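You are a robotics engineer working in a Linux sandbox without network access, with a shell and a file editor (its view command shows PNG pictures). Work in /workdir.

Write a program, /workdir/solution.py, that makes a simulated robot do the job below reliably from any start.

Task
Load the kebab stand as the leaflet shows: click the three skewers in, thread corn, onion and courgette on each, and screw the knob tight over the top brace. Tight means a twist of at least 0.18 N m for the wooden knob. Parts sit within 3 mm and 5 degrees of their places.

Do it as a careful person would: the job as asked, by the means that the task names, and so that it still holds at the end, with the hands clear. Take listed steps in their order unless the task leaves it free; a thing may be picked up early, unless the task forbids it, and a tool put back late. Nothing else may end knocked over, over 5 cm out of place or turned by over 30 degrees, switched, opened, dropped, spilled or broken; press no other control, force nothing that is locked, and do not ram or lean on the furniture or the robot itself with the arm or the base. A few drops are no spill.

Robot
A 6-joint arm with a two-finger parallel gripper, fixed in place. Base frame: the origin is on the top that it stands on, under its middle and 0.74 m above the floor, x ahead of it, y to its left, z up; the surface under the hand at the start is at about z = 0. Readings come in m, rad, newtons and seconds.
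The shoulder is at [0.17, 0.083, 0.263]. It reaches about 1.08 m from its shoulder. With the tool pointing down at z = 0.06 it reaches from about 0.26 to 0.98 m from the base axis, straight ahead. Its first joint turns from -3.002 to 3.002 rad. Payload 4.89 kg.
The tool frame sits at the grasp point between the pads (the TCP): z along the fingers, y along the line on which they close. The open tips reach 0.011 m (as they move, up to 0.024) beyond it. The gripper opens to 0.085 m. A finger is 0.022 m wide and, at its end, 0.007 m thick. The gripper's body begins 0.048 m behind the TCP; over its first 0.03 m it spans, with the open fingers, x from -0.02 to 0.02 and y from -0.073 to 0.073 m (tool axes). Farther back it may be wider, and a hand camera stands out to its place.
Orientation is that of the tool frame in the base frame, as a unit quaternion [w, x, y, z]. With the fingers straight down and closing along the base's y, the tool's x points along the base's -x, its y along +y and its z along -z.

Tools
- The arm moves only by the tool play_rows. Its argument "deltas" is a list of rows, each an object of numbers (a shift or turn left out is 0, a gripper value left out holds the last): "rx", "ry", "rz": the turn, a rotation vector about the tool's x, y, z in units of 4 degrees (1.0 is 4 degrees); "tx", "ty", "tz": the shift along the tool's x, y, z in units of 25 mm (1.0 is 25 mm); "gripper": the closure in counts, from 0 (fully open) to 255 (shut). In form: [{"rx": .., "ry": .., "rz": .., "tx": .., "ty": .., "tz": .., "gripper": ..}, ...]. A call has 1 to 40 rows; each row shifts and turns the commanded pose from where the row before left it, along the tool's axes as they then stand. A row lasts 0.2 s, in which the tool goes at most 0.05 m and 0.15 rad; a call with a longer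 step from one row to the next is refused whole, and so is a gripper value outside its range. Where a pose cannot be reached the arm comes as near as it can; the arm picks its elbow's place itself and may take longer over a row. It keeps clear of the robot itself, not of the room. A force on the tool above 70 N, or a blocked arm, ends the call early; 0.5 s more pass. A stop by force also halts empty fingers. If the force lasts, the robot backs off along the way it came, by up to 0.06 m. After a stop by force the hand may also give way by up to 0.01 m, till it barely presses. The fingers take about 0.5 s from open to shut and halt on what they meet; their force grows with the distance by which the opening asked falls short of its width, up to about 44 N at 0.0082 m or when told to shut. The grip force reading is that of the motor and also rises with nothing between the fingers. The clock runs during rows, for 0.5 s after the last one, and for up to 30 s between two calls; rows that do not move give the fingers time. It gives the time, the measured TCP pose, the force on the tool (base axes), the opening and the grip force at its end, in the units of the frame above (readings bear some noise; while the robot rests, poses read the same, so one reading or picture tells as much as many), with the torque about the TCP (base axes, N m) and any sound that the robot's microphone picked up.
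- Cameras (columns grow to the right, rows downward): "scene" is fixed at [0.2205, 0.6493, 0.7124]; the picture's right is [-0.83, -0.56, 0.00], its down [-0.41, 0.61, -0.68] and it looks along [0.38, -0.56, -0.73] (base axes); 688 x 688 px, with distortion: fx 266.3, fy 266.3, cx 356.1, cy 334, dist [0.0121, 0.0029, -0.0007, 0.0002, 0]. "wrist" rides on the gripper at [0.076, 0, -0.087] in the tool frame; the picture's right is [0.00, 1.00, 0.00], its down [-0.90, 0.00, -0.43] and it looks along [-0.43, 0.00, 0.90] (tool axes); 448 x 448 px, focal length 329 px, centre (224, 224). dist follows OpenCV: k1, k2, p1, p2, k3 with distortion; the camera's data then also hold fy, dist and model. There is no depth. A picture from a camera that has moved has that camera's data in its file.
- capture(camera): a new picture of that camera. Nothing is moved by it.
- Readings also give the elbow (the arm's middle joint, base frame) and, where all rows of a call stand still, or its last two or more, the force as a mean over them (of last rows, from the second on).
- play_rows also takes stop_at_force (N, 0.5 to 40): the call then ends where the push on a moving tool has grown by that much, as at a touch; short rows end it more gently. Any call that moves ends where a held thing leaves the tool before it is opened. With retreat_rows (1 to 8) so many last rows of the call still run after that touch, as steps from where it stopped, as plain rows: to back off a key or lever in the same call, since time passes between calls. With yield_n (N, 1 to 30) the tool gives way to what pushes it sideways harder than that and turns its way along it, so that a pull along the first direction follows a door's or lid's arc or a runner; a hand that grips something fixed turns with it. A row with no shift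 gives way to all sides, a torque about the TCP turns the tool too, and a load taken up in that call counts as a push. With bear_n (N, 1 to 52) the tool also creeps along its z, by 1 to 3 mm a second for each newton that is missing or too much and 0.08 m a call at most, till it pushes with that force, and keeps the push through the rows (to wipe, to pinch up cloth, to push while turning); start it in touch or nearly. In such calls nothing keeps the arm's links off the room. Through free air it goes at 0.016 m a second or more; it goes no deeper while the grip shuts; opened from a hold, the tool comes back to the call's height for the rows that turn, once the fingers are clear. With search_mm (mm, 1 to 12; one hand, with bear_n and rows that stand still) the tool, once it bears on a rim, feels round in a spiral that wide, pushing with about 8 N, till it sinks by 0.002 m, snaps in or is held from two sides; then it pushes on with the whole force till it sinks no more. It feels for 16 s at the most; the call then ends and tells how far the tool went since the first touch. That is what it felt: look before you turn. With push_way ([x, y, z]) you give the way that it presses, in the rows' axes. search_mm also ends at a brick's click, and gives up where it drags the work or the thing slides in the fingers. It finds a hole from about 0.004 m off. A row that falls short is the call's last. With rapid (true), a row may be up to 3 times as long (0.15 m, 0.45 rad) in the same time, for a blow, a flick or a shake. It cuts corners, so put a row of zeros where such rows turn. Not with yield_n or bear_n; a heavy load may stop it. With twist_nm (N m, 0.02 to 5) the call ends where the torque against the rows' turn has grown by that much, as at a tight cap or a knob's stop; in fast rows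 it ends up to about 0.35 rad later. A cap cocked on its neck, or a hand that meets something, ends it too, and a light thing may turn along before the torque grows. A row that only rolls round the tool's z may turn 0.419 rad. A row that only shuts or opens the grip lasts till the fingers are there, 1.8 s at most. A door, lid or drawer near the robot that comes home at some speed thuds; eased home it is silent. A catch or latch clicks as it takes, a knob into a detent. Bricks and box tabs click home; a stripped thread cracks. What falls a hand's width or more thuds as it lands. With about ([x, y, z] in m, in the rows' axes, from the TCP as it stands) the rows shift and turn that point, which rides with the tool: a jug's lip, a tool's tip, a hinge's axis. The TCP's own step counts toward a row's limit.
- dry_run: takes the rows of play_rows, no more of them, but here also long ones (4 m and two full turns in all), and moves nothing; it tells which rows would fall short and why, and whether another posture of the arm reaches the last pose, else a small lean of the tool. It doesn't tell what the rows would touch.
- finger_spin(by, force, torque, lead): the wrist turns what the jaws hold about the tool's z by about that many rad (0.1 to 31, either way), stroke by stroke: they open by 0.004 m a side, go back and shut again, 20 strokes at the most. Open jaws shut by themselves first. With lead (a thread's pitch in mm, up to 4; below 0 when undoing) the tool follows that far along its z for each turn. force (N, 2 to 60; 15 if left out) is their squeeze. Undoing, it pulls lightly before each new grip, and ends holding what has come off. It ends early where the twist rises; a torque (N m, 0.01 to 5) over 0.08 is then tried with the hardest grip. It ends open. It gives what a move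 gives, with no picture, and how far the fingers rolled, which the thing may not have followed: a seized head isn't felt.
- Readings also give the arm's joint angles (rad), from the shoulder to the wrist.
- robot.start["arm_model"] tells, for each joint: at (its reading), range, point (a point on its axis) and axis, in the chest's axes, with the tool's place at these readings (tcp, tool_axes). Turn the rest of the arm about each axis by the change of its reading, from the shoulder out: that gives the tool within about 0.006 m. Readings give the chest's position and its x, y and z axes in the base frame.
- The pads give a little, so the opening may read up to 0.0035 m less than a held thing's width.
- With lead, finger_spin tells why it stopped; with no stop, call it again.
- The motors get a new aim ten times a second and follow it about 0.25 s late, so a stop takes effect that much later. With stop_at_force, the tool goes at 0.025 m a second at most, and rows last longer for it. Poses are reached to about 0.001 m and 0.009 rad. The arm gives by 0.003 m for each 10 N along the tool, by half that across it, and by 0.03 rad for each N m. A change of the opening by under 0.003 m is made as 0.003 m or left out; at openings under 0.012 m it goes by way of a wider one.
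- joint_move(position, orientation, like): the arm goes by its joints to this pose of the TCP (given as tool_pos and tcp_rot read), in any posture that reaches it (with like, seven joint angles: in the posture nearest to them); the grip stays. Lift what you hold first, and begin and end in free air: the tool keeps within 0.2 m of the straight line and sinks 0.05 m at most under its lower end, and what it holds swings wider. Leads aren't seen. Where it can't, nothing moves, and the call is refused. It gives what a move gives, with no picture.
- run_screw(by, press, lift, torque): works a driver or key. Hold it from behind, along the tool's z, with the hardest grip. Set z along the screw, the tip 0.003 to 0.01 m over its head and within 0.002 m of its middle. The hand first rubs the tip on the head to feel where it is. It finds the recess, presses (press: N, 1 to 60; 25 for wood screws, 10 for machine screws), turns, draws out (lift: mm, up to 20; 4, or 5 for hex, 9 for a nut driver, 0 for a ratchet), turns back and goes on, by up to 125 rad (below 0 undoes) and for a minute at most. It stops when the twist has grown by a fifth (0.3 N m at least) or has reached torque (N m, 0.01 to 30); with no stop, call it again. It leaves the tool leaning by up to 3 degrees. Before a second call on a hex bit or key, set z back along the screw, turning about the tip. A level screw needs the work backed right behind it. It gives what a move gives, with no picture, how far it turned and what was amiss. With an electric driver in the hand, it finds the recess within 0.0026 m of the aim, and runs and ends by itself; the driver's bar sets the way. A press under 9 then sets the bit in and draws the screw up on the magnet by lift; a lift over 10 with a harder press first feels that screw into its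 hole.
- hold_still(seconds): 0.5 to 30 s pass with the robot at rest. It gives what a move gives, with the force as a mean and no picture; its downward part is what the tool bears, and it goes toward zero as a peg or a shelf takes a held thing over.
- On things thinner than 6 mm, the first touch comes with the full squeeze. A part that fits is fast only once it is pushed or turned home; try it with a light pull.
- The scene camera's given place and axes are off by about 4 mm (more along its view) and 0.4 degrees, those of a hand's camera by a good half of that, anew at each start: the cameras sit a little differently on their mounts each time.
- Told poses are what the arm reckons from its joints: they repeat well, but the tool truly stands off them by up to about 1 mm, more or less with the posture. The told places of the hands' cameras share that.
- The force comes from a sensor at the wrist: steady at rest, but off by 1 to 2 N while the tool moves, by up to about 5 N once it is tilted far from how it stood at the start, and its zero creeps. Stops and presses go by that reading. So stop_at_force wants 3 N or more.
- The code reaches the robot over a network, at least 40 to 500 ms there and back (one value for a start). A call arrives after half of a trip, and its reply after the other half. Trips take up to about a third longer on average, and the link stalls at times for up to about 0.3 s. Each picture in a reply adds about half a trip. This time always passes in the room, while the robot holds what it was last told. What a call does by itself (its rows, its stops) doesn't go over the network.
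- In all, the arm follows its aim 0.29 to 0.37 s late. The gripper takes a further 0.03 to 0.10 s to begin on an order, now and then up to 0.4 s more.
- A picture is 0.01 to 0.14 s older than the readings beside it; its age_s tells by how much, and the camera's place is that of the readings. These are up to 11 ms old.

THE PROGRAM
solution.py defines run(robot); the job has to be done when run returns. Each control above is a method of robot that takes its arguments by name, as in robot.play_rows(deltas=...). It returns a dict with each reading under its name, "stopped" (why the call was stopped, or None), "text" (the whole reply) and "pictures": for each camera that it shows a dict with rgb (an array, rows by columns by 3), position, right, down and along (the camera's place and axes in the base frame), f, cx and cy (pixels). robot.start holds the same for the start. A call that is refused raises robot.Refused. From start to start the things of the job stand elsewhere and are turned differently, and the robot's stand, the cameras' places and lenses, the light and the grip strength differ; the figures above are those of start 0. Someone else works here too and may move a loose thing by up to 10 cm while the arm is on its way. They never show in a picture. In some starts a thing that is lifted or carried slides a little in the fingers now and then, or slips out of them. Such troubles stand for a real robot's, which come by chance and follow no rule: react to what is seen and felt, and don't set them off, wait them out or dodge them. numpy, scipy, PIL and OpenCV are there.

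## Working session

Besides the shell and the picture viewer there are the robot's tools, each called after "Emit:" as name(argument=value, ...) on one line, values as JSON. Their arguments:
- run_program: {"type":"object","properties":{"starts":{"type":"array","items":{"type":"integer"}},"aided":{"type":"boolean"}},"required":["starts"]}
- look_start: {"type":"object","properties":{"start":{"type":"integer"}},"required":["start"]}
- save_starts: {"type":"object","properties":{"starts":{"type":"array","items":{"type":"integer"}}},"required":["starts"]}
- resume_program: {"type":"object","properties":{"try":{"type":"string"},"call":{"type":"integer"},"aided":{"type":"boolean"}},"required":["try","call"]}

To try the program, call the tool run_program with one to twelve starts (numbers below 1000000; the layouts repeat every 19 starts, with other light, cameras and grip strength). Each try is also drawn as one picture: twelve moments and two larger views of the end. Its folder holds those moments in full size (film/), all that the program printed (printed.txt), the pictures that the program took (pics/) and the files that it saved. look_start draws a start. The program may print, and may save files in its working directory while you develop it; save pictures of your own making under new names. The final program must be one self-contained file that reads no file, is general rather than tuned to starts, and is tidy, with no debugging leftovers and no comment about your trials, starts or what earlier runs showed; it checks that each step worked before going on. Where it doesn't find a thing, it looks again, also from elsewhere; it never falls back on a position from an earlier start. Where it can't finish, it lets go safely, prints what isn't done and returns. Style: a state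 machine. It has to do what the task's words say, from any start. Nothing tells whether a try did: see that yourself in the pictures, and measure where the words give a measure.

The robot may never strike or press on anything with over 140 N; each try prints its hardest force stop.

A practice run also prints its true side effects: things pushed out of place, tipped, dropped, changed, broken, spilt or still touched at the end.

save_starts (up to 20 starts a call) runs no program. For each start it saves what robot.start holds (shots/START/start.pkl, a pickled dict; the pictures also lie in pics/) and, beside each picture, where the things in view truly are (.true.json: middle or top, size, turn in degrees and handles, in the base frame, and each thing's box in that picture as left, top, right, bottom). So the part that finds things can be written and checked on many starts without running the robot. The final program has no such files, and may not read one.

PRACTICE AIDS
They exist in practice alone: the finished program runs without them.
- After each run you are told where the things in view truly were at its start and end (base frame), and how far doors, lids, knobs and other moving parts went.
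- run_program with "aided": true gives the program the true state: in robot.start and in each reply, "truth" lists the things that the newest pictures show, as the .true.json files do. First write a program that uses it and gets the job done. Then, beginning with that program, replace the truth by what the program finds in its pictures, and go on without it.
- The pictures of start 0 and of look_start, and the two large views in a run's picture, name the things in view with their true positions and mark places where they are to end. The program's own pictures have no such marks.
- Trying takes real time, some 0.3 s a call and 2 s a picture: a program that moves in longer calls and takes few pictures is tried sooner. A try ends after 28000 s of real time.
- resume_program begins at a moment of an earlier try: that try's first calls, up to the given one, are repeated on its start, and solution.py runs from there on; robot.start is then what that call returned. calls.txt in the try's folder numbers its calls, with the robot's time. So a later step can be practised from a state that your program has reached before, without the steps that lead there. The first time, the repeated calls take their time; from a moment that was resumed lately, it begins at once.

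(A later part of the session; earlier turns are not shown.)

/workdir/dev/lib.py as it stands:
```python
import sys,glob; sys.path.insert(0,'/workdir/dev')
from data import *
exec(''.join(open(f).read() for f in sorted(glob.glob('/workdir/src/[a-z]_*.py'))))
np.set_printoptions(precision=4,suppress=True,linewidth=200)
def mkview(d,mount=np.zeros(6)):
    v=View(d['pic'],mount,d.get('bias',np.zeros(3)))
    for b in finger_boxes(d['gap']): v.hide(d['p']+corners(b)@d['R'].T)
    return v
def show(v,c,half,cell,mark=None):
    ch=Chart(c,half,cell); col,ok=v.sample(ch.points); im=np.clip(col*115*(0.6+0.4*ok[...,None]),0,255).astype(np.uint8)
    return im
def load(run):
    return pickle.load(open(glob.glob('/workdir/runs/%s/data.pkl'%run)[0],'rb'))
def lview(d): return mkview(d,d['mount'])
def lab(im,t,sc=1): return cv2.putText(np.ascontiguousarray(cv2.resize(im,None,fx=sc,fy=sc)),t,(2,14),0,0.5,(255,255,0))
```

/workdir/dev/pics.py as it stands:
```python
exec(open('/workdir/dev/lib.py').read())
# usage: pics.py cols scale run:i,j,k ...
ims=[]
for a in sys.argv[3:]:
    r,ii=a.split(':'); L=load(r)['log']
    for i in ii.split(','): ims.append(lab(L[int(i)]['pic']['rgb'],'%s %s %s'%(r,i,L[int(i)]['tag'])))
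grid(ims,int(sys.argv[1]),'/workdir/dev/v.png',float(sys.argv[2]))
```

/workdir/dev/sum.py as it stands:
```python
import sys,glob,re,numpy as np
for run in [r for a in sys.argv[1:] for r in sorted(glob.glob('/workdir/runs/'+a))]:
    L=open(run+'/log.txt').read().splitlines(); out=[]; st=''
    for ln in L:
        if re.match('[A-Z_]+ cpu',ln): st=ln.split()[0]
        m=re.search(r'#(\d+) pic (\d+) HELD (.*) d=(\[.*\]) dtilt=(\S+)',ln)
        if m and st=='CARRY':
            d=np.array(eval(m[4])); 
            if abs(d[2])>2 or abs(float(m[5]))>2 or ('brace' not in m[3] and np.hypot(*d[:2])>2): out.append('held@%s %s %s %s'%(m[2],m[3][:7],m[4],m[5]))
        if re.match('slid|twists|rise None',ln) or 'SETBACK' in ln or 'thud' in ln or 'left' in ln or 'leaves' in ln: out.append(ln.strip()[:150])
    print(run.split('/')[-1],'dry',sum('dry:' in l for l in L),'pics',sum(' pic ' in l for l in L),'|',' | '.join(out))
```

Emit:
run_program(starts=[28,30,31,32,33,34,35,36,37], aided=true)

```text
start 28: the program ran to its end; ended at 797 s after 491 calls; force stops 0; side effects: none; picture: runs/027_start28/film.png
truly, at the start (base frame, m): kebab stand middle [0.581, -0.279, 0.078], turned 177.0 degrees; corn wheel middle [0.343, -0.275, 0.023], turned 149.0 degrees; corn wheel middle [0.32, -0.026, 0.015], turned -129.0 degrees; corn wheel middle [0.563, -0.083, 0.015], turned -53.0 degrees; onion slice middle [0.237, -0.2, 0.018], turned 62.0 degrees; onion slice middle [0.525, -0.42, 0.012], turned -25.0 degrees; onion slice middle [0.434, -0.087, 0.012], turned 64.0 degrees; courgette slice middle [0.226, -0.32, 0.018], turned 123.0 degrees; courgette slice middle [0.447, -0.272, 0.022], turned -116.0 degrees; courgette slice middle [0.403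, -0.387, 0.022], turned -138.0 degrees; top brace middle [0.788, -0.166, 0.009], turned 39.0 degrees; steel skewer middle [0.76, -0.299, 0.078], turned 176.0 degrees; steel skewer middle [0.756, -0.354, 0.078], turned 176.0 degrees; steel skewer middle [0.752, -0.409, 0.078], turned 176.0 degrees; wooden knob middle [0.67, -0.089, 0.016], turned 89.0 degrees; leaflet middle [0.555, -0.564, 0.133], turned -180.0 degrees
truly, at the end (base frame, m): kebab stand middle [0.581, -0.279, 0.078], turned 177.0 degrees; corn wheel middle [0.584, -0.226, 0.049], turned 90.0 degrees; corn wheel middle [0.533, -0.304, 0.049], turned -87.0 degrees; corn wheel middle [0.626, -0.309, 0.049], turned 121.0 degrees; onion slice middle [0.585, -0.226, 0.076], turned 12.0 degrees; onion slice middle [0.534, -0.303, 0.076], turned 63.0 degrees; onion slice middle [0.626, -0.308, 0.076], turned -133.0 degrees; courgette slice middle [0.534, -0.303, 0.102], turned -158.0 degrees; courgette slice middle [0.585, -0.226, 0.102], turned -168.0 degrees; courgette slice middle [0.626, -0.309, 0.102], turned 69.0 degrees; top brace middle [0.592, -0.287, 0.138], turned 56.0 degrees; steel skewer middle [0.534, -0.303, 0.08], turned -138.0 degrees; steel skewer middle [0.584, -0.226, 0.08], turned 133.0 degrees; steel skewer middle [0.626, -0.308, 0.08], turned 22.0 degrees; wooden knob middle [0.581, -0.279, 0.163], turned 174.0 degrees; leaflet middle [0.555, -0.564, 0.133], turned -180.0 degrees
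The stand is loaded; the knob was tightened to 0.31 N m.
loads 14

start 30: the program ran to its end; ended at 684 s after 511 calls; force stops 0; side effects: none; picture: runs/027_start30/film.png
truly, at the start (base frame, m): kebab stand middle [0.632, -0.294, 0.078], turned -179.0 degrees; corn wheel middle [0.614, -0.082, 0.015], turned 82.0 degrees; corn wheel middle [0.3, -0.275, 0.023], turned 15.0 degrees; corn wheel middle [0.292, -0.471, 0.015], turned 96.0 degrees; onion slice middle [0.276, -0.161, 0.019], turned 2.0 degrees; onion slice middle [0.508, -0.059, 0.012], turned 156.0 degrees; onion slice middle [0.616, -0.428, 0.012], turned -80.0 degrees; courgette slice middle [0.365, -0.376, 0.022], turned 11.0 degrees; courgette slice middle [0.269, -0.349, 0.022], turned -119.0 degrees; courgette slice middle [0.535, -0.156, 0.014], turned 75.0 degrees; top brace middle [0.894, -0.16, 0.009], turned -13.0 degrees; steel skewer middle [0.767, -0.301, 0.078], turned -176.0 degrees; steel skewer middle [0.771, -0.356, 0.078], turned -176.0 degrees; steel skewer middle [0.775, -0.411, 0.078], turned -176.0 degrees; wooden knob middle [0.709, -0.052, 0.016], turned -35.0 degrees; knurled nut middle [0.14, -0.385, 0.008], turned 180.0 degrees
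truly, at the end (base frame, m): kebab stand middle [0.633, -0.295, 0.078], turned -180.0 degrees; corn wheel middle [0.633, -0.243, 0.049], turned 3.0 degrees; corn wheel middle [0.68, -0.322, 0.049], turned -128.0 degrees; corn wheel middle [0.587, -0.322, 0.049], turned -176.0 degrees; onion slice middle [0.634, -0.242, 0.076], turned 62.0 degrees; onion slice middle [0.68, -0.321, 0.076], turned -27.0 degrees; onion slice middle [0.587, -0.323, 0.076], turned 55.0 degrees; courgette slice middle [0.633, -0.242, 0.102], turned -27.0 degrees; courgette slice middle [0.68, -0.322, 0.102], turned 100.0 degrees; courgette slice middle [0.587, -0.322, 0.102], turned 126.0 degrees; top brace middle [0.622, -0.302, 0.138], turned -58.0 degrees; steel skewer middle [0.633, -0.242, 0.08], turned 112.0 degrees; wooden knob middle [0.636, -0.099, 0.016], turned -59.0 degrees; skewer block middle [0.771, -0.358, 0.012], turned -176.0 degrees
grasp: the fingers closed to 0.0227 m on the knob
locate: the knob is not where it was
locate: the knob is not where it was
locate: the knob is not where it was
locate: the knob is not where it was
locate: the knob is not where it was
locate: the knob is not where it was
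locate: the knob is not where it was
Not done: knob
loads 13

start 31: the program ran to its end; ended at 888 s after 912 calls; force stops 0; side effects: none; picture: runs/027_start31/film.png
truly, at the start (base frame, m): kebab stand middle [0.625, -0.28, 0.078], turned -180.0 degrees; corn wheel middle [0.478, -0.204, 0.023], turned 180.0 degrees; corn wheel middle [0.281, -0.269, 0.02], turned -147.0 degrees; corn wheel middle [0.274, -0.191, 0.019], turned -128.0 degrees; onion slice middle [0.388, -0.185, 0.02], turned -90.0 degrees; onion slice middle [0.573, -0.09, 0.012], turned 91.0 degrees; onion slice middle [0.471, -0.103, 0.012], turned -134.0 degrees; courgette slice middle [0.409, -0.264, 0.022], turned -26.0 degrees; courgette slice middle [0.317, -0.458, 0.014], turned 57.0 degrees; courgette slice middle [0.213, -0.381, 0.014], turned -168.0 degrees; top brace middle [0.852, -0.18, 0.009], turned -125.0 degrees; steel skewer middle [0.766, -0.314, 0.078], turned -157.0 degrees; steel skewer middle [0.787, -0.365, 0.078], turned -157.0 degrees; steel skewer middle [0.809, -0.415, 0.078], turned -157.0 degrees; vegetable board middle [0.403, -0.28, 0.004], turned 180.0 degrees; chorizo sausage middle [0.168, -0.175, 0.02], turned -85.0 degrees
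truly, at the end (base frame, m): kebab stand middle [0.625, -0.28, 0.078], turned 180.0 degrees; corn wheel middle [0.478, -0.204, 0.023], turned 180.0 degrees; corn wheel middle [0.281, -0.269, 0.02], turned -147.0 degrees; corn wheel middle [0.274, -0.191, 0.019], turned -128.0 degrees; onion slice middle [0.388, -0.185, 0.02], turned -90.0 degrees; onion slice middle [0.573, -0.09, 0.012], turned 91.0 degrees; onion slice middle [0.471, -0.103, 0.012], turned -134.0 degrees; courgette slice middle [0.409, -0.264, 0.022], turned -26.0 degrees; courgette slice middle [0.317, -0.458, 0.014], turned 57.0 degrees; courgette slice middle [0.213, -0.381, 0.014], turned -168.0 degrees; top brace middle [0.852, -0.18, 0.009], turned -125.0 degrees; steel skewer middle [0.625, -0.227, 0.08], turned 134.0 degrees; steel skewer middle [0.671, -0.307, 0.08], turned 29.0 degrees; steel skewer middle [0.664, -0.397, 0.014], turned 18.0 degrees; wooden knob middle [0.867, -0.559, 0.016], turned 154.0 degrees; vegetable board middle [0.403, -0.28, 0.004], turned 180.0 degrees
carry: a move did not arrive: stopped in row 20: the held thing left the tool; the commanded pose is now the measured one
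survey: no skewer was found
survey: no skewer was found
survey: no skewer was found
survey: no skewer was found
survey: no skewer was found
survey: no skewer was found
survey: no skewer was found
survey: no skewer was found
Not done: skewer, corn wheel, corn wheel, corn wheel, onion slice, onion slice, onion slice, courgette slice, courgette slice, courgette slice, top brace, knob
loads 2

start 32: the program ran to its end; ended at 972 s after 483 calls; force stops 0; side effects: none; picture: runs/027_start32/film.png
truly, at the start (base frame, m): kebab stand middle [0.683, -0.322, 0.078], turned 179.0 degrees; corn wheel middle [0.701, -0.085, 0.015], turned -100.0 degrees; corn wheel middle [0.379, -0.15, 0.019], turned -144.0 degrees; corn wheel middle [0.542, -0.12, 0.015], turned 145.0 degrees; onion slice middle [0.457, -0.221, 0.02], turned 143.0 degrees; onion slice middle [0.505, -0.04, 0.012], turned -124.0 degrees; onion slice middle [0.52, -0.43, 0.012], turned -9.0 degrees; courgette slice middle [0.309, -0.411, 0.014], turned -20.0 degrees; courgette slice middle [0.362, -0.257, 0.022], turned 171.0 degrees; courgette slice middle [0.39, -0.465, 0.014], turned 105.0 degrees; top brace middle [0.932, -0.2, 0.009], turned 18.0 degrees; steel skewer middle [0.82, -0.295, 0.078], turned -180.0 degrees; steel skewer middle [0.82, -0.35, 0.078], turned -180.0 degrees; steel skewer middle [0.82, -0.405, 0.078], turned -180.0 degrees; wooden knob middle [0.947, -0.432, 0.016], turned 95.0 degrees; pork sausage middle [0.218, -0.295, 0.02], turned -95.0 degrees
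truly, at the end (base frame, m): kebab stand middle [0.684, -0.321, 0.078], turned 179.0 degrees; corn wheel middle [0.73, -0.347, 0.049], turned 69.0 degrees; corn wheel middle [0.638, -0.346, 0.049], turned -92.0 degrees; corn wheel middle [0.685, -0.268, 0.049], turned 60.0 degrees; onion slice middle [0.73, -0.347, 0.076], turned -25.0 degrees; onion slice middle [0.685, -0.267, 0.076], turned 144.0 degrees; onion slice middle [0.638, -0.346, 0.076], turned 92.0 degrees; courgette slice middle [0.686, -0.267, 0.102], turned -53.0 degrees; courgette slice middle [0.73, -0.348, 0.102], turned 12.0 degrees; courgette slice middle [0.638, -0.346, 0.102], turned -177.0 degrees; top brace middle [0.673, -0.327, 0.138], turned -62.0 degrees; steel skewer middle [0.685, -0.268, 0.08], turned 108.0 degrees; steel skewer middle [0.73, -0.348, 0.08], turned 28.0 degrees; steel skewer middle [0.638, -0.346, 0.08], turned -51.0 degrees; wooden knob middle [0.684, -0.321, 0.163], turned 178.0 degrees; leaflet middle [0.67, -0.565, 0.133], turned -180.0 degrees
The stand is loaded; the knob was tightened to 0.33 N m.
loads 14

start 33: the program ran to its end; ended at 810 s after 1022 calls; force stops 0; side effects: none; picture: runs/027_start33/film.png
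truly, at the start (base frame, m): kebab stand middle [0.214, 0.589, 0.078], turned 89.0 degrees; corn wheel middle [0.424, 0.293, 0.015], turned -57.0 degrees; corn wheel middle [0.382, 0.648, 0.015], turned -106.0 degrees; corn wheel middle [0.412, 0.565, 0.015], turned 133.0 degrees; onion slice middle [0.273, 0.456, 0.02], turned -26.0 degrees; onion slice middle [0.226, 0.209, 0.012], turned 88.0 degrees; onion slice middle [0.369, 0.16, 0.012], turned 80.0 degrees; courgette slice middle [0.143, 0.362, 0.022], turned 120.0 degrees; courgette slice middle [0.284, 0.371, 0.022], turned 73.0 degrees; courgette slice middle [0.347, 0.453, 0.022], turned 114.0 degrees; top brace middle [0.109, 0.807, 0.009], turned -158.0 degrees; steel skewer middle [0.305, 0.762, 0.078], turned -106.0 degrees; steel skewer middle [0.358, 0.747, 0.078], turned -106.0 degrees; steel skewer middle [0.411, 0.732, 0.078], turned -106.0 degrees; wooden knob middle [0.298, 0.833, 0.016], turned 135.0 degrees; vegetable board middle [0.25, 0.361, 0.004], turned -93.0 degrees
truly, at the end (base frame, m): kebab stand middle [0.214, 0.589, 0.078], turned 89.0 degrees; corn wheel middle [0.424, 0.293, 0.015], turned -57.0 degrees; corn wheel middle [0.382, 0.648, 0.015], turned -106.0 degrees; corn wheel middle [0.412, 0.565, 0.015], turned 133.0 degrees; onion slice middle [0.273, 0.456, 0.02], turned -26.0 degrees; onion slice middle [0.226, 0.209, 0.012], turned 88.0 degrees; onion slice middle [0.369, 0.16, 0.012], turned 80.0 degrees; courgette slice middle [0.143, 0.362, 0.022], turned 120.0 degrees; courgette slice middle [0.284, 0.371, 0.022], turned 73.0 degrees; courgette slice middle [0.347, 0.453, 0.022], turned 114.0 degrees; top brace middle [0.109, 0.807, 0.009], turned -158.0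 degrees; steel skewer middle [0.264, 0.646, 0.077], turned -172.0 degrees; steel skewer middle [0.267, 0.588, 0.08], turned 44.0 degrees; steel skewer middle [0.188, 0.636, 0.08], turned -161.0 degrees; wooden knob middle [0.298, 0.833, 0.016], turned 135.0 degrees; vegetable board middle [0.25, 0.361, 0.004], turned -93.0 degrees
carry: a move did not arrive: stopped in row 17: the held thing left the tool; the commanded pose is now the measured one
survey: no skewer was found
survey: no skewer was found
survey: no skewer was found
survey: no skewer was found
survey: no skewer was found
survey: no skewer was found
survey: no skewer was found
survey: no skewer was found
Not done: skewer, corn wheel, corn wheel, corn wheel, onion slice, onion slice, onion slice, courgette slice, courgette slice, courgette slice, top brace, knob
loads 2

start 34: the program ran to its end; ended at 735 s after 474 calls; force stops 0; side effects: none; picture: runs/027_start34/film.png
truly, at the start (base frame, m): kebab stand middle [0.573, -0.294, 0.078], turned -180.0 degrees; corn wheel middle [0.707, -0.19, 0.015], turned -155.0 degrees; corn wheel middle [0.213, -0.259, 0.015], turned 179.0 degrees; corn wheel middle [0.308, -0.406, 0.02], turned 18.0 degrees; onion slice middle [0.424, -0.096, 0.012], turned -3.0 degrees; onion slice middle [0.228, -0.182, 0.016], turned -68.0 degrees; onion slice middle [0.33, -0.291, 0.02], turned 42.0 degrees; courgette slice middle [0.553, -0.101, 0.014], turned 62.0 degrees; courgette slice middle [0.428, -0.28, 0.022], turned -60.0 degrees; courgette slice middle [0.242, -0.452, 0.014], turned -179.0 degrees; top brace middle [0.823, -0.113, 0.009], turned -162.0 degrees; steel skewer middle [0.718, -0.29, 0.078], turned -168.0 degrees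; steel skewer middle [0.73, -0.344, 0.078], turned -168.0 degrees; steel skewer middle [0.741, -0.398, 0.078], turned -168.0 degrees; wooden knob middle [0.622, -0.087, 0.016], turned -36.0 degrees; vegetable board middle [0.353, -0.28, 0.004], turned 180.0 degrees
truly, at the end (base frame, m): kebab stand middle [0.572, -0.294, 0.078], turned -180.0 degrees; corn wheel middle [0.619, -0.32, 0.049], turned 22.0 degrees; corn wheel middle [0.527, -0.32, 0.049], turned -144.0 degrees; corn wheel middle [0.573, -0.241, 0.049], turned 17.0 degrees; onion slice middle [0.572, -0.24, 0.076], turned -86.0 degrees; onion slice middle [0.526, -0.32, 0.076], turned 116.0 degrees; onion slice middle [0.619, -0.32, 0.076], turned -108.0 degrees; courgette slice middle [0.619, -0.32, 0.102], turned -128.0 degrees; courgette slice middle [0.526, -0.32, 0.102], turned 9.0 degrees; courgette slice middle [0.572, -0.24, 0.102], turned 162.0 degrees; top brace middle [0.573, -0.28, 0.138], turned 179.0 degrees; steel skewer middle [0.572, -0.241, 0.08], turned 123.0 degrees; steel skewer middle [0.618, -0.32, 0.08], turned 22.0 degrees; steel skewer middle [0.527, -0.32, 0.08], turned -48.0 degrees; wooden knob middle [0.572, -0.294, 0.163], turned 60.0 degrees; leaflet middle [0.581, -0.554, 0.133], turned 176.0 degrees
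The stand is loaded; the knob was tightened to 0.28 N m.
loads 14

start 35: the program ran to its end; ended at 749 s after 464 calls; force stops 0; side effects: none; picture: runs/027_start35/film.png
truly, at the start (base frame, m): kebab stand middle [0.626, -0.283, 0.078], turned 180.0 degrees; corn wheel middle [0.602, -0.416, 0.015], turned -78.0 degrees; corn wheel middle [0.404, -0.258, 0.023], turned 179.0 degrees; corn wheel middle [0.409, -0.33, 0.023], turned 166.0 degrees; onion slice middle [0.329, -0.172, 0.018], turned 61.0 degrees; onion slice middle [0.562, -0.148, 0.012], turned -3.0 degrees; onion slice middle [0.342, -0.399, 0.02], turned 95.0 degrees; courgette slice middle [0.419, -0.196, 0.022], turned 0.0 degrees; courgette slice middle [0.5, -0.396, 0.022], turned -93.0 degrees; courgette slice middle [0.261, -0.364, 0.014], turned 178.0 degrees; top brace middle [0.851, -0.176, 0.009], turned -107.0 degrees; steel skewer middle [0.775, -0.317, 0.078], turned -149.0 degrees; steel skewer middle [0.803, -0.364, 0.078], turned -149.0 degrees; steel skewer middle [0.831, -0.411, 0.078], turned -149.0 degrees; wooden knob middle [0.752, -0.157, 0.016], turned -18.0 degrees
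truly, at the end (base frame, m): kebab stand middle [0.626, -0.283, 0.078], turned 180.0 degrees; corn wheel middle [0.58, -0.309, 0.049], turned -5.0 degrees; corn wheel middle [0.626, -0.23, 0.049], turned 149.0 degrees; corn wheel middle [0.672, -0.31, 0.049], turned 10.0 degrees; onion slice middle [0.671, -0.31, 0.076], turned -107.0 degrees; onion slice middle [0.626, -0.229, 0.076], turned -73.0 degrees; onion slice middle [0.579, -0.309, 0.076], turned 172.0 degrees; courgette slice middle [0.626, -0.229, 0.102], turned -59.0 degrees; courgette slice middle [0.579, -0.309, 0.102], turned -6.0 degrees; courgette slice middle [0.672, -0.309, 0.102], turned 38.0 degrees; top brace middle [0.626, -0.269, 0.138], turned 178.0 degrees; steel skewer middle [0.626, -0.23, 0.08], turned 138.0 degrees; steel skewer middle [0.671, -0.309, 0.08], turned 41.0 degrees; steel skewer middle [0.58, -0.309, 0.08], turned -89.0 degrees; wooden knob middle [0.626, -0.283, 0.163], turned 72.0 degrees; leaflet middle [0.605, -0.564, 0.133], turned -180.0 degrees
The stand is loaded; the knob was tightened to 0.33 N m.
loads 14

start 36: the program ran to its end; ended at 707 s after 760 calls; force stops 0; side effects: none; picture: runs/027_start36/film.png
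truly, at the start (base frame, m): kebab stand middle [0.724, -0.267, 0.078], turned -178.0 degrees; corn wheel middle [0.578, -0.204, 0.023], turned 180.0 degrees; corn wheel middle [0.376, -0.283, 0.019], turned -93.0 degrees; corn wheel middle [0.543, -0.051, 0.015], turned 92.0 degrees; onion slice middle [0.664, -0.079, 0.012], turned -24.0 degrees; onion slice middle [0.448, -0.244, 0.02], turned 173.0 degrees; onion slice middle [0.371, -0.453, 0.012], turned 49.0 degrees; courgette slice middle [0.559, -0.122, 0.014], turned 134.0 degrees; courgette slice middle [0.72, -0.413, 0.014], turned 101.0 degrees; courgette slice middle [0.393, -0.162, 0.019], turned -24.0 degrees; top brace middle [0.917, -0.147, 0.009], turned 6.0 degrees; steel skewer middle [0.873, -0.3, 0.078], turned -174.0 degrees; steel skewer middle [0.88, -0.355, 0.078], turned -174.0 degrees; steel skewer middle [0.886, -0.409, 0.078], turned -174.0 degrees; wooden knob middle [1.026, -0.25, 0.016], turned -3.0 degrees; vegetable board middle [0.503, -0.28, 0.004], turned 180.0 degrees
truly, at the end (base frame, m): kebab stand middle [0.724, -0.267, 0.078], turned -178.0 degrees; corn wheel middle [0.578, -0.204, 0.023], turned 180.0 degrees; corn wheel middle [0.376, -0.283, 0.019], turned -93.0 degrees; corn wheel middle [0.543, -0.051, 0.015], turned 92.0 degrees; onion slice middle [0.664, -0.079, 0.012], turned -24.0 degrees; onion slice middle [0.448, -0.244, 0.02], turned 173.0 degrees; onion slice middle [0.371, -0.453, 0.012], turned 49.0 degrees; courgette slice middle [0.559, -0.122, 0.014], turned 134.0 degrees; courgette slice middle [0.72, -0.413, 0.014], turned 101.0 degrees; courgette slice middle [0.393, -0.162, 0.019], turned -24.0 degrees; top brace middle [0.917, -0.147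, 0.009], turned 6.0 degrees; steel skewer middle [0.722, -0.214, 0.08], turned 116.0 degrees; steel skewer middle [0.771, -0.292, 0.08], turned 28.0 degrees; steel skewer middle [0.961, -0.4, 0.021], turned -59.0 degrees; wooden knob middle [1.026, -0.25, 0.016], turned -3.0 degrees; vegetable board middle [0.503, -0.28, 0.004], turned 180.0 degrees
carry: a move did not arrive: stopped in row 5: the held thing left the tool; the commanded pose is now the measured one
survey: no skewer was found
survey: no skewer was found
survey: no skewer was found
survey: no skewer was found
survey: no skewer was found
survey: no skewer was found
survey: no skewer was found
Not done: skewer, corn wheel, corn wheel, corn wheel, onion slice, onion slice, onion slice, courgette slice, courgette slice, courgette slice, top brace, knob
loads 2

start 37: the program ran to its end; ended at 543 s after 440 calls; force stops 0; side effects: none; picture: runs/027_start37/film.png
truly, at the start (base frame, m): kebab stand middle [0.575, -0.28, 0.078], turned -180.0 degrees; corn wheel middle [0.594, -0.42, 0.015], turned 7.0 degrees; corn wheel middle [0.379, -0.036, 0.015], turned -52.0 degrees; corn wheel middle [0.184, -0.426, 0.015], turned -147.0 degrees; onion slice middle [0.447, -0.349, 0.02], turned 176.0 degrees; onion slice middle [0.388, -0.206, 0.02], turned -30.0 degrees; onion slice middle [0.64, -0.151, 0.012], turned -75.0 degrees; courgette slice middle [0.516, -0.088, 0.014], turned -177.0 degrees; courgette slice middle [0.282, -0.431, 0.014], turned 8.0 degrees; courgette slice middle [0.439, -0.116, 0.014], turned 16.0 degrees; top brace middle [0.817, -0.148, 0.009], turned 86.0 degrees; steel skewer middle [0.745, -0.261, 0.078], turned 176.0 degrees; steel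 skewer middle [0.741, -0.316, 0.078], turned 176.0 degrees; steel skewer middle [0.738, -0.37, 0.078], turned 176.0 degrees; wooden knob middle [0.867, -0.347, 0.016], turned -175.0 degrees
truly, at the end (base frame, m): kebab stand middle [0.575, -0.28, 0.078], turned -180.0 degrees; corn wheel middle [0.529, -0.307, 0.049], turned 116.0 degrees; corn wheel middle [0.622, -0.307, 0.049], turned 125.0 degrees; corn wheel middle [0.576, -0.227, 0.049], turned -158.0 degrees; onion slice middle [0.575, -0.228, 0.076], turned 105.0 degrees; onion slice middle [0.529, -0.306, 0.076], turned -37.0 degrees; onion slice middle [0.622, -0.307, 0.076], turned 92.0 degrees; courgette slice middle [0.495, -0.362, 0.014], turned 80.0 degrees; top brace middle [0.817, -0.148, 0.009], turned 86.0 degrees; steel skewer middle [0.529, -0.307, 0.08], turned -134.0 degrees; steel skewer middle [0.621, -0.307, 0.08], turned 26.0 degrees; wooden knob middle [0.867, -0.347, 0.016], turned -175.0 degrees; vegetable board middle [0.353, -0.28, 0.004], turned 180.0 degrees; leaflet middle [0.54, -0.558, 0.133], turned 179.0 degrees; skewer block middle [0.741, -0.316, 0.012], turned 176.0 degrees; pork sausage middle [0.118, -0.295, 0.02], turned -95.0 degrees
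carry: a move did not arrive: stopped in row 15: the held thing left the tool; the commanded pose is now the measured one
carry: a move did not arrive: stopped in row 16: the held thing left the tool; the commanded pose is now the measured one
approach: the courgette slice has gone
approach: the courgette slice has gone
approach: the courgette slice has gone
approach: the courgette slice has gone
approach: the courgette slice has gone
approach: the courgette slice has gone
approach: the courgette slice has gone
Not done: courgette slice, top brace, knob
loads 11
```

```bash
cd /workdir; python3 dev/sum.py '027*'; for r in 31 33 36; do echo == $r; grep -n -B9 -A4 "left the tool" runs/027_start$r/log.txt | head -16 | cut -c1-210; done
```

```text
027_start28 dry 16 pics 85 | slid [ 0.0004 -0.001   0.0037] | slid [-0.0022 -0.0014  0.0072] | held@56 onion s [2.0, 0.7, -0.1] 0 | twists [0.0, 0.09, 0.09, 0.11, 0.1, 0.16, 0.14, 0.19, 0.25, 0.29, 0.34]
027_start30 dry 4 pics 106 | held@14 steel s [0.2, -0.0, -2.2] -0 | slid [ 0.     -0.0001  0.0025] | slid [-0.0015 -0.0005  0.0028] | held@56 onion s [-1.9, -1.1, 1.4] 7 | SETBACK the fingers closed to 0.0227 m on the knob | SETBACK the knob is not where it was | SETBACK the knob is not where it was | SETBACK the knob is not where it was | SETBACK the knob is not where it was | SETBACK the knob is not where it was | SETBACK the knob is not where it was | SETBACK the knob is not where it was
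027_start31 dry 50 pics 264 | #53 play_ n=27  t=75 p=[0.6563, -0.3116, 0.2812] F=[0.7, 0.3, -0.3] T=[-0.04, 0.12, 0.02] gap=0.0000/30 thud stopped in row 20: the held thing left th | SETBACK a move did not arrive: stopped in row 20: the held thing left the tool; the commanded pose is now the measured one | SETBACK no skewer was found | SETBACK no skewer was found | SETBACK no skewer was found | SETBACK no skewer was found | SETBACK no skewer was found | SETBACK no skewer was found | SETBACK no skewer was found | SETBACK no skewer was found
027_start32 dry 0 pics 84 | held@54 onion s [-0.2, 0.2, -0.5] 4 | twists [0.0, 0.05, 0.08, 0.08, 0.11, 0.13, 0.17, 0.22, 0.27, 0.31, 0.36]
027_start33 dry 168 pics 260 | #90 play_ n=22  t=101 p=[0.2527, 0.6174, 0.2815] F=[-0.1, 0.0, -0.3] T=[0.0, 0.0, -0.01] gap=0.0000/30 thud stopped in row 17: the held thing left the | SETBACK a move did not arrive: stopped in row 17: the held thing left the tool; the commanded pose is now the measured one | SETBACK no skewer was found | SETBACK no skewer was found | SETBACK no skewer was found | SETBACK no skewer was found | SETBACK no skewer was found | SETBACK no skewer was found | SETBACK no skewer was found | SETBACK no skewer was found
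027_start34 dry 6 pics 86 | held@33 corn wh [-0.2, 0.5, 0.0] 3 | slid [ 0.0013 -0.0014  0.0032] | twists [0.0, 0.09, 0.1, 0.11, 0.15, 0.18, 0.22, 0.33]
027_start35 dry 0 pics 83 | held@59 courget [-1.1, 0.4, -1.6] 4 | held@70 courget [-1.2, -0.4, 0.6] 6 | twists [0.0, 0.06, 0.1, 0.1, 0.13, 0.19, 0.2, 0.25, 0.29, 0.37]
027_start36 dry 0 pics 231 | #102 play_ n=21  t=128 p=[0.8609, -0.393, 0.2829] F=[-0.1, 1.4, 0.0] T=[-0.21, 0.01, -0.03] gap=0.0000/35  stopped in row 5: the held thing left the t | SETBACK a move did not arrive: stopped in row 5: the held thing left the tool; the commanded pose is now the measured one | SETBACK no skewer was found | SETBACK no skewer was found | SETBACK no skewer was found | SETBACK no skewer was found | SETBACK no skewer was found | SETBACK no skewer was found | SETBACK no skewer was found
027_start37 dry 0 pics 84 | #209 play_ n=27  t=268 p=[0.4563, -0.2396, 0.219] F=[-0.3, 0.5, -0.1] T=[-0.06, -0.05, -0.02] gap=0.0368/0 thud stopped in row 15: the held thing left | SETBACK a move did not arrive: stopped in row 15: the held thing left the tool; the commanded pose is now the measured one | #356 play_ n=23  t=452 p=[0.527, -0.3357, 0.3198] F=[0.1, -0.5, -0.5] T=[0.09, -0.01, 0.0] gap=0.0348/0 thud stopped in row 16: the held thing left th | SETBACK a move did not arrive: stopped in row 16: the held thing left the tool; the commanded pose is now the measured one | SETBACK the courgette slice has gone | SETBACK the courgette slice has gone | SETBACK the courgette slice has gone | SETBACK the courgette slice has gone | SETBACK the courgette slice has gone | SETBACK the courgette slice has gone | SETBACK the courgette slice has gone
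== 31
45-      err [-0.3, -2.2, 0.1]
46-  #45 joint n=0  t=62 p=[0.8082, -0.4146, 0.169] F=[0.2, 0.7, -0.1] T=[-0.11, 0.02, 0.04] gap=0.0230/0  
47-  #46 pic 13 
48-GRASP cpu=8 ('skewer', [0.8091, -0.4148, 0.032], np.float64(0.0))
49-  #48 play_ n=1  t=64 p=[0.8092, -0.4143, 0.164] F=[0.1, 0.4, -0.1] T=[-0.08, 0.03, 0.01] gap=0.0230/0  
50-  #49 play_ n=12 {'stop_at_force': 8} t=67 p=[0.8091, -0.4143, 0.1045] F=[0.2, 0.2, -0.2] T=[-0.04, 0.03, 0.02] gap=0.0230/0  
51-  #50 play_ n=1  t=68 p=[0.8091, -0.4142, 0.1044] F=[0.4, 0.0, -0.1] T=[-0.01, 0.06, 0.02] gap=0.0047/35  
52-  #51 play_ n=4  t=70 p=[0.8093, -0.4145, 0.1439] F=[-0.1, 0.4, -1.1] T=[-0.06, -0.02, 0.02] gap=0.0047/35  
53-CARRY cpu=8 ('skewer', [0.8091, -0.4148, 0.032], np.float64(0.0))
54:  #53 play_ n=27  t=75 p=[0.6563, -0.3116, 0.2812] F=[0.7, 0.3, -0.3] T=[-0.04, 0.12, 0.02] gap=0.0000/30 thud stopped in row 20: the held thing left the tool
55:  SETBACK a move did not arrive: stopped in row 20: the held thing left the tool; the commanded pose is now the measured one
56-RECOVER cpu=8 ('skewer', [0.8091, -0.4148, 0.032], np.float64(0.0))
57-  #54 play_ n=1  t=76 p=[0.6564, -0.3115, 0.2813] F=[0.8, 0.4, -0.2] T=[-0.07, 0.13, 0.02] gap=0.0300/0  
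58-  #55 joint n=0  t=77 p=[0.6564, -0.3115, 0.2813] F=[0.8, 0.3, -0.1] T=[-0.04, 0.14, 0.02] gap=0.0300/0  
59-CHOOSE cpu=8 ('skewer', [0.8091, -0.4148, 0.032], np.float64(0.0))
== 33
90-  #83 pic 16 
91-GRASP cpu=9 ('skewer', [0.3054, 0.7625, 0.032], np.float64(0.0))
92-  #85 play_ n=1  t=92 p=[0.3054, 0.7625, 0.1639] F=[0.6, 0.2, 0.6] T=[-0.04, 0.1, 0.01] gap=0.0228/0  
93-  #86 play_ n=12 {'stop_at_force': 8} t=94 p=[0.306, 0.763, 0.1038] F=[-0.2, 0.2, 0.3] T=[-0.03, -0.03, 0.01] gap=0.0228/0  
94-      err [0.6, 0.5, -0.2]
95-  #87 play_ n=1  t=96 p=[0.306, 0.763, 0.1037] F=[-0.1, -0.1, 0.5] T=[0.01, 0.0, 0.0] gap=0.0047/33  
96-      err [0.6, 0.5, -0.3]
97-  #88 play_ n=4  t=97 p=[0.3055, 0.7622, 0.1437] F=[0.0, 0.0, -1.1] T=[-0.02, 0.01, -0.01] gap=0.0047/34  
98-CARRY cpu=9 ('skewer', [0.3054, 0.7625, 0.032], np.float64(0.0))
99:  #90 play_ n=22  t=101 p=[0.2527, 0.6174, 0.2815] F=[-0.1, 0.0, -0.3] T=[0.0, 0.0, -0.01] gap=0.0000/30 thud stopped in row 17: the held thing left the tool
100:  SETBACK a move did not arrive: stopped in row 17: the held thing left the tool; the commanded pose is now the measured one
101-RECOVER cpu=9 ('skewer', [0.3054, 0.7625, 0.032], np.float64(0.0))
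102-  #91 play_ n=1  t=102 p=[0.2528, 0.6174, 0.2814] F=[-0.1, -0.1, 0.5] T=[0.0, 0.0, -0.01] gap=0.0300/0  
103-  #92 joint n=0  t=103 p=[0.2528, 0.6174, 0.2814] F=[-0.1, -0.1, 0.1] T=[0.0, 0.01, -0.01] gap=0.0300/0  
104-CHOOSE cpu=9 ('skewer', [0.3054, 0.7625, 0.032], np.float64(0.0))
== 36
109-  #93 play_ n=8  t=118 p=[0.8844, -0.4064, 0.1705] F=[-0.1, 0.7, -0.5] T=[-0.11, 0.0, 0.01] gap=0.0228/0  
110-  #94 joint n=0  t=119 p=[0.8844, -0.4064, 0.1702] F=[0.3, 0.9, -0.5] T=[-0.14, 0.06, 0.0] gap=0.0228/0  
111-  #95 pic 20 
112-GRASP cpu=8 ('skewer', [0.885, -0.4084, 0.032], np.float64(0.0))
113-  #97 play_ n=1  t=120 p=[0.8852, -0.4059, 0.1654] F=[-0.6, 1.1, -0.5] T=[-0.19, -0.06, 0.03] gap=0.0228/0  
114-  #98 play_ n=12 {'stop_at_force': 8} t=123 p=[0.8853, -0.4064, 0.1052] F=[0.2, 0.8, -0.3] T=[-0.16, 0.05, 0.0] gap=0.0228/0  
115-  #99 play_ n=1  t=124 p=[0.8853, -0.4064, 0.1053] F=[0.0, 1.0, 0.0] T=[-0.14, 0.0, 0.01] gap=0.0048/41  
116-  #100 play_ n=4  t=126 p=[0.8852, -0.4064, 0.1451] F=[-0.1, 0.7, -0.8] T=[-0.15, 0.01, -0.02] gap=0.0048/41  
117-CARRY cpu=8 ('skewer', [0.885, -0.4084, 0.032], np.float64(0.0))
118:  #102 play_ n=21  t=128 p=[0.8609, -0.393, 0.2829] F=[-0.1, 1.4, 0.0] T=[-0.21, 0.01, -0.03] gap=0.0000/35  stopped in row 5: the held thing left the tool
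119:  SETBACK a move did not arrive: stopped in row 5: the held thing left the tool; the commanded pose is now the measured one
120-RECOVER cpu=8 ('skewer', [0.885, -0.4084, 0.032], np.float64(0.0))
121-  #103 play_ n=1  t=129 p=[0.8609, -0.3931, 0.2827] F=[-0.2, 1.2, -0.5] T=[-0.2, 0.0, -0.03] gap=0.0300/0  
122-  #104 joint n=0  t=130 p=[0.8609, -0.3931, 0.2827] F=[0.2, 1.0, -0.9] T=[-0.17, 0.04, -0.04] gap=0.0300/0  
123-CHOOSE cpu=8 ('skewer', [0.885, -0.4084, 0.032], np.float64(0.0))
```

```bash
cd /workdir; grep -n -B7 -A26 "left the tool" runs/027_start37/log.txt | cut -c1-190 | head -90; echo; grep -n -B16 -A22 "closed to" runs/027_start30/log.txt | cut -c1-190
```

```text
239-  #202 pic 40 
240-GRASP cpu=24 ('onion slice', [0.3888, -0.2063, 0.032], np.float64(0.0))
241-  #204 play_ n=1  t=259 p=[0.3885, -0.2057, 0.0851] F=[-0.2, 0.1, 0.3] T=[0.0, -0.04, 0.0] gap=0.0616/0  
242-  #205 play_ n=9 {'stop_at_force': 8} t=261 p=[0.3888, -0.2062, 0.0401] F=[-0.1, -0.1, 0.0] T=[0.01, 0.0, 0.01] gap=0.0616/0  
243-  #206 play_ n=1  t=262 p=[0.3888, -0.2062, 0.0403] F=[-0.2, 0.2, 1.2] T=[0.04, 0.01, -0.01] gap=0.0400/12  
244-  #207 play_ n=4  t=264 p=[0.3886, -0.2057, 0.0799] F=[-0.1, 0.0, -0.5] T=[0.0, -0.02, -0.03] gap=0.0400/12  
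245-CARRY cpu=24 ('onion slice', [0.3888, -0.2063, 0.032], np.float64(0.0))
246:  #209 play_ n=27  t=268 p=[0.4563, -0.2396, 0.219] F=[-0.3, 0.5, -0.1] T=[-0.06, -0.05, -0.02] gap=0.0368/0 thud stopped in row 15: the held thing left the tool
247:  SETBACK a move did not arrive: stopped in row 15: the held thing left the tool; the commanded pose is now the measured one
248-RECOVER cpu=24 ('onion slice', [0.3888, -0.2063, 0.032], np.float64(0.0))
249-  #210 play_ n=1  t=269 p=[0.4563, -0.2396, 0.2189] F=[-0.2, 0.4, -0.2] T=[-0.06, -0.03, -0.02] gap=0.0528/0  
250-  #211 joint n=0  t=270 p=[0.4563, -0.2396, 0.2189] F=[-0.4, 0.4, -0.1] T=[-0.05, -0.07, -0.01] gap=0.0528/0  
251-CHOOSE cpu=24 ('onion slice', [0.3888, -0.2063, 0.032], np.float64(0.0))
252-LOCATE cpu=24 ('onion slice', [0.637, -0.1502, 0.028], np.float64(1.1))
253-  #213 play_ n=16  t=274 p=[0.6904, -0.0999, 0.1999] F=[0.1, 0.2, 0.5] T=[-0.02, 0.03, -0.01] gap=0.0528/0  
254-  #214 pic 41 
255-APPROACH cpu=25 ('onion slice', [0.6409, -0.1497, 0.028], np.float64(3.3))
256-  #215 play_ n=1  t=276 p=[0.6904, -0.1001, 0.2] F=[0.2, 0.1, 0.3] T=[-0.01, 0.03, -0.01] gap=0.0616/0  
257-  #217 play_ n=5  t=278 p=[0.6407, -0.1501, 0.1014] F=[-0.2, 0.3, 0.3] T=[-0.04, -0.03, 0.0] gap=0.0616/0  
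258-  #218 joint n=0  t=279 p=[0.6408, -0.1502, 0.1012] F=[-0.3, 0.0, 0.2] T=[0.0, -0.03, 0.01] gap=0.0616/0  
259-  #219 pic 42 
260-GRASP cpu=25 ('onion slice', [0.6414, -0.1504, 0.024], np.float64(0.0))
261-  #221 play_ n=1  t=280 p=[0.6413, -0.1501, 0.0769] F=[0.3, 0.1, 0.3] T=[0.0, 0.04, -0.01] gap=0.0616/0  
262-  #222 play_ n=9 {'stop_at_force': 8} t=283 p=[0.6409, -0.1502, 0.032] F=[0.1, 0.0, 0.5] T=[0.01, 0.02, 0.02] gap=0.0616/0  
263-  #223 play_ n=1  t=284 p=[0.6409, -0.1502, 0.0325] F=[-0.5, 0.3, 1.7] T=[0.01, 0.01, 0.0] gap=0.0412/14  
264-  #224 play_ n=4  t=285 p=[0.6415, -0.1508, 0.0718] F=[-0.2, 0.2, -0.8] T=[-0.02, -0.03, -0.03] gap=0.0412/14  
265-CARRY cpu=25 ('onion slice', [0.6414, -0.1504, 0.024], np.float64(0.0))
266-  #226 play_ n=29  t=292 p=[0.5388, -0.2672, 0.2182] F=[-0.2, 0.5, -0.5] T=[-0.05, -0.02, -0.01] gap=0.0412/14  
267-  #227 pic 43 HELD onion slice d=[-0.3, -0.0, -0.7] dtilt=-0
268-  #229 play_ n=4  t=294 p=[0.6238, -0.3073, 0.2] F=[0.0, 0.0, -0.6] T=[0.0, 0.0, 0.02] gap=0.0412/14  
269-  #230 joint n=0  t=295 p=[0.6237, -0.3072, 0.2002] F=[-0.1, 0.0, -0.4] T=[-0.01, -0.01, 0.02] gap=0.0412/14  
270-THREAD_ON cpu=26 ('onion slice', [0.6414, -0.1504, 0.024], np.float64(0.0))
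271-  #231 play_ n=19 {'stop_at_force': 12} t=300 p=[0.6229, -0.3072, 0.1075] F=[-3.3, 2.4, 1.4] T=[-0.02, 0.0, -0.01] gap=0.0412/14  
272-      err [-0.5, 0.4, 1.0]
273-  #232 pic 44 HELD onion slice d=[-0.4, 0.0, -0.0] dtilt=1
--
430-GRASP cpu=33 ('courgette slice', [0.2825, -0.4318, 0.027], np.float64(0.0))
431-  #351 play_ n=1  t=443 p=[0.2824, -0.4311, 0.0764] F=[0.4, 0.1, 0.5] T=[0.0, 0.05, 0.0] gap=0.0588/0  
432-      err [-0.1, 0.7, -0.6]
433-  #352 play_ n=9 {'stop_at_force': 8} t=445 p=[0.283, -0.4315, 0.0318] F=[-0.2, -0.2, -0.1] T=[0.04, -0.03, -0.01] gap=0.0588/0  
434-  #353 play_ n=1  t=446 p=[0.283, -0.4315, 0.0321] F=[0.2, 0.2, 0.9] T=[0.0, 0.05, -0.02] gap=0.0388/13  
435-  #354 play_ n=4  t=448 p=[0.2824, -0.4317, 0.0722] F=[0.0, -0.1, -1.1] T=[0.02, 0.01, 0.0] gap=0.0388/14  
436-CARRY cpu=33 ('courgette slice', [0.2825, -0.4318, 0.027], np.float64(0.0))
437:  #356 play_ n=23  t=452 p=[0.527, -0.3357, 0.3198] F=[0.1, -0.5, -0.5] T=[0.09, -0.01, 0.0] gap=0.0348/0 thud stopped in row 16: the held thing left the tool
438:  SETBACK a move did not arrive: stopped in row 16: the held thing left the tool; the commanded pose is now the measured one
439-RECOVER cpu=33 ('courgette slice', [0.2825, -0.4318, 0.027], np.float64(0.0))
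440-  #357 play_ n=1  t=453 p=[0.527, -0.3358, 0.3196] F=[0.0, -0.2, -0.2] T=[0.05, -0.02, -0.01] gap=0.0508/0  
441-  #358 joint n=0  t=454 p=[0.527, -0.3358, 0.3196] F=[-0.4, -0.2, -0.3] T=[0.04, -0.07, -0.01] gap=0.0508/0  
442-CHOOSE cpu=33 ('courgette slice', [0.2825, -0.4318, 0.027], np.float64(0.0))
443-SURVEY cpu=33 ('courgette slice', [0.2825, -0.4318, 0.027], np.float64(0.0))
444-  #359 play_ n=2  t=455 p=[0.5271, -0.3357, 0.3705] F=[0.4, -0.1, -0.4] T=[0.02, 0.06, -0.02] gap=0.0508/0  
445-  #360 joint n=0  t=456 p=[0.5271, -0.3357, 0.3701] F=[0.1, -0.2, -0.6] T=[0.04, 0.03, -0.01] gap=0.0508/0  
446-  #362 play_ n=10  t=459 p=[0.7233, -0.2495, 0.2802] F=[0.1, 0.2, 0.0] T=[-0.01, 0.03, -0.01] gap=0.0508/0  
447-  #363 pic 68 
448-  #365 play_ n=6  t=462 p=[0.5341, -0.2464, 0.2796] F=[0.6, -0.3, -0.6] T=[0.06, 0.08, -0.02] gap=0.0508/0  
449-  #366 pic 69 
450-CHOOSE cpu=34 ('courgette slice', [0.2825, -0.4318, 0.027], np.float64(0.0))
451-LOCATE cpu=36 ('courgette slice', [0.4964, -0.3606, 0.031], np.float64(1.4))
452-  #368 play_ n=11  t=468 p=[0.518, -0.2906, 0.1999] F=[0.0, 0.1, 0.2] T=[0.0, 0.0, 0.0] gap=0.0508/0  
453-  #369 pic 70 
454-APPROACH cpu=37 ('courgette slice', [0.4958, -0.3619, 0.031], np.float64(5.0))
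455-  #370 play_ n=1  t=469 p=[0.518, -0.2905, 0.1999] F=[-0.1, -0.3, 0.2] T=[0.06, -0.01, 0.0] gap=0.0588/0  
456-  #372 play_ n=7  t=472 p=[0.4954, -0.3619, 0.1011] F=[0.0, 0.0, -0.1] T=[0.0, 0.01, -0.02] gap=0.0588/0  
457-  #373 joint n=0  t=473 p=[0.4959, -0.3616, 0.1008] F=[0.6, 0.0, -0.4] T=[0.0, 0.08, -0.02] gap=0.0588/0  
458-  #374 pic 71 
459-  SETBACK the courgette slice has gone
460-RECOVER cpu=38 ('courgette slice', [0.4958, -0.3619, 0.031], np.float64(0.0))
461-  #375 play_ n=1  t=475 p=[0.4959, -0.3616, 0.1008] F=[0.5, 0.0, -0.3] T=[0.01, 0.08, -0.02] gap=0.0748/0  
462-  #376 play_ n=5  t=476 p=[0.4955, -0.3613, 0.2] F=[-0.1, -0.2, -0.8] T=[0.03, 0.0, -0.02] gap=0.0748/0  
463-  #377 joint n=0  t=477 p=[0.4956, -0.3614, 0.1998] F=[0.2, 0.0, -0.9] T=[0.02, 0.03, -0.02] gap=0.0748/0  
464-CHOOSE cpu=38 ('courgette slice', [0.4958, -0.3619, 0.031], np.float64(0.0))

489-  #397 pic 78 
490-rise 0.00018393100190894351
491-CHOOSE cpu=50 ('top brace', [0.8968, -0.1472, 0.018], np.float64(0.0))
492-LOCATE cpu=50 ('knob', [0.7097, -0.0523, 0.031], np.float64(0.0))
493-  #399 play_ n=11  t=552 p=[0.7634, -0.0024, 0.2003] F=[-0.1, -0.2, 0.0] T=[0.05, -0.03, -0.01] gap=0.0461/0  
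494-  #400 pic 79 
495-APPROACH cpu=50 ('knob', [0.709, -0.0525, 0.031], np.float64(0.0))
496-  #401 play_ n=1  t=554 p=[0.7633, -0.0024, 0.2002] F=[-0.4, -0.2, -0.1] T=[0.05, -0.06, -0.02] gap=0.0499/0  
497-  #403 play_ n=5  t=556 p=[0.7088, -0.053, 0.0986] F=[-0.3, 0.2, 0.3] T=[-0.02, -0.04, -0.01] gap=0.0499/0  
498-      err [-0.2, -0.5, 0.6]
499-  #404 joint n=0  t=557 p=[0.7086, -0.0526, 0.0978] F=[-0.6, 0.1, 0.2] T=[-0.01, -0.08, 0.0] gap=0.0499/0  
500-  #405 pic 80 
501-GRASP cpu=50 ('knob', [0.7092, -0.0521, 0.031], np.float64(0.0))
502-  #407 play_ n=1  t=558 p=[0.7089, -0.0516, 0.078] F=[-0.3, 0.5, -0.3] T=[-0.05, -0.04, 0.01] gap=0.0499/0  
503-  #408 play_ n=9 {'stop_at_force': 8} t=561 p=[0.709, -0.0518, 0.0333] F=[0.3, 0.1, 0.1] T=[0.0, 0.03, 0.01] gap=0.0499/0  
504-  #409 play_ n=1  t=562 p=[0.709, -0.0518, 0.0332] F=[0.3, 0.2, 0.3] T=[-0.02, 0.04, 0.0] gap=0.0227/0  
505:  SETBACK the fingers closed to 0.0227 m on the knob
506-RECOVER cpu=50 ('knob', [0.7092, -0.0521, 0.031], np.float64(0.0))
507-  #410 play_ n=1  t=563 p=[0.709, -0.0518, 0.0332] F=[0.4, 0.1, 0.2] T=[-0.01, 0.06, 0.0] gap=0.0387/0  
508-  #411 play_ n=9  t=566 p=[0.7093, -0.0523, 0.1996] F=[0.0, 0.0, -0.8] T=[0.01, 0.01, -0.03] gap=0.0387/0  
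509-  #412 joint n=0  t=567 p=[0.7092, -0.052, 0.2001] F=[-0.2, 0.3, -0.4] T=[-0.05, -0.01, -0.02] gap=0.0387/0  
510-CHOOSE cpu=50 ('knob', [0.7092, -0.0521, 0.031], np.float64(0.0))
511-LOCATE cpu=51 ('knob', [0.7092, -0.0521, 0.031], np.float64(0.0))
512-  #414 play_ n=3  t=569 p=[0.7625, -0.0013, 0.1999] F=[-0.2, 0.1, -0.5] T=[-0.01, -0.04, -0.02] gap=0.0387/0  
513-      err [-0.3, 0.8, -0.1]
514-  #415 pic 81 
515-  SETBACK the knob is not where it was
516-RECOVER cpu=51 ('knob', [0.7092, -0.0521, 0.031], np.float64(0.0))
517-  #416 play_ n=1  t=570 p=[0.7625, -0.0016, 0.2] F=[0.1, 0.3, -0.5] T=[-0.05, 0.01, -0.02] gap=0.0547/0  
518-  #417 joint n=0  t=571 p=[0.7625, -0.0016, 0.2] F=[-0.3, 0.2, -0.5] T=[-0.03, -0.03, -0.03] gap=0.0547/0  
519-CHOOSE cpu=51 ('knob', [0.7092, -0.0521, 0.031], np.float64(0.0))
520-SURVEY cpu=51 ('knob', [0.7092, -0.0521, 0.031], np.float64(0.0))
521-  #418 play_ n=5  t=573 p=[0.7626, -0.0017, 0.3696] F=[-0.4, 0.0, -0.7] T=[0.0, -0.04, -0.03] gap=0.0547/0  
522-  #419 joint n=0  t=574 p=[0.7627, -0.0017, 0.3695] F=[-0.3, 0.1, -0.6] T=[-0.01, -0.03, -0.03] gap=0.0547/0  
523-  #421 play_ n=13  t=577 p=[0.6034, -0.2773, 0.2795] F=[0.0, 0.2, -0.2] T=[-0.01, -0.01, -0.01] gap=0.0547/0  
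524-      err [-0.6, -0.4, -0.5]
525-  #422 pic 82 
526-CHOOSE cpu=51 ('knob', [0.7092, -0.0521, 0.031], np.float64(0.0))
527-LOCATE cpu=51 ('knob', [0.6368, -0.0996, 0.031], np.float64(0.0))
```

```bash
cd /workdir; python3 dev/pics.py 3 0.9 027_start30:81,82,83 027_start37:70,71,69
```

```text
(no output)
```

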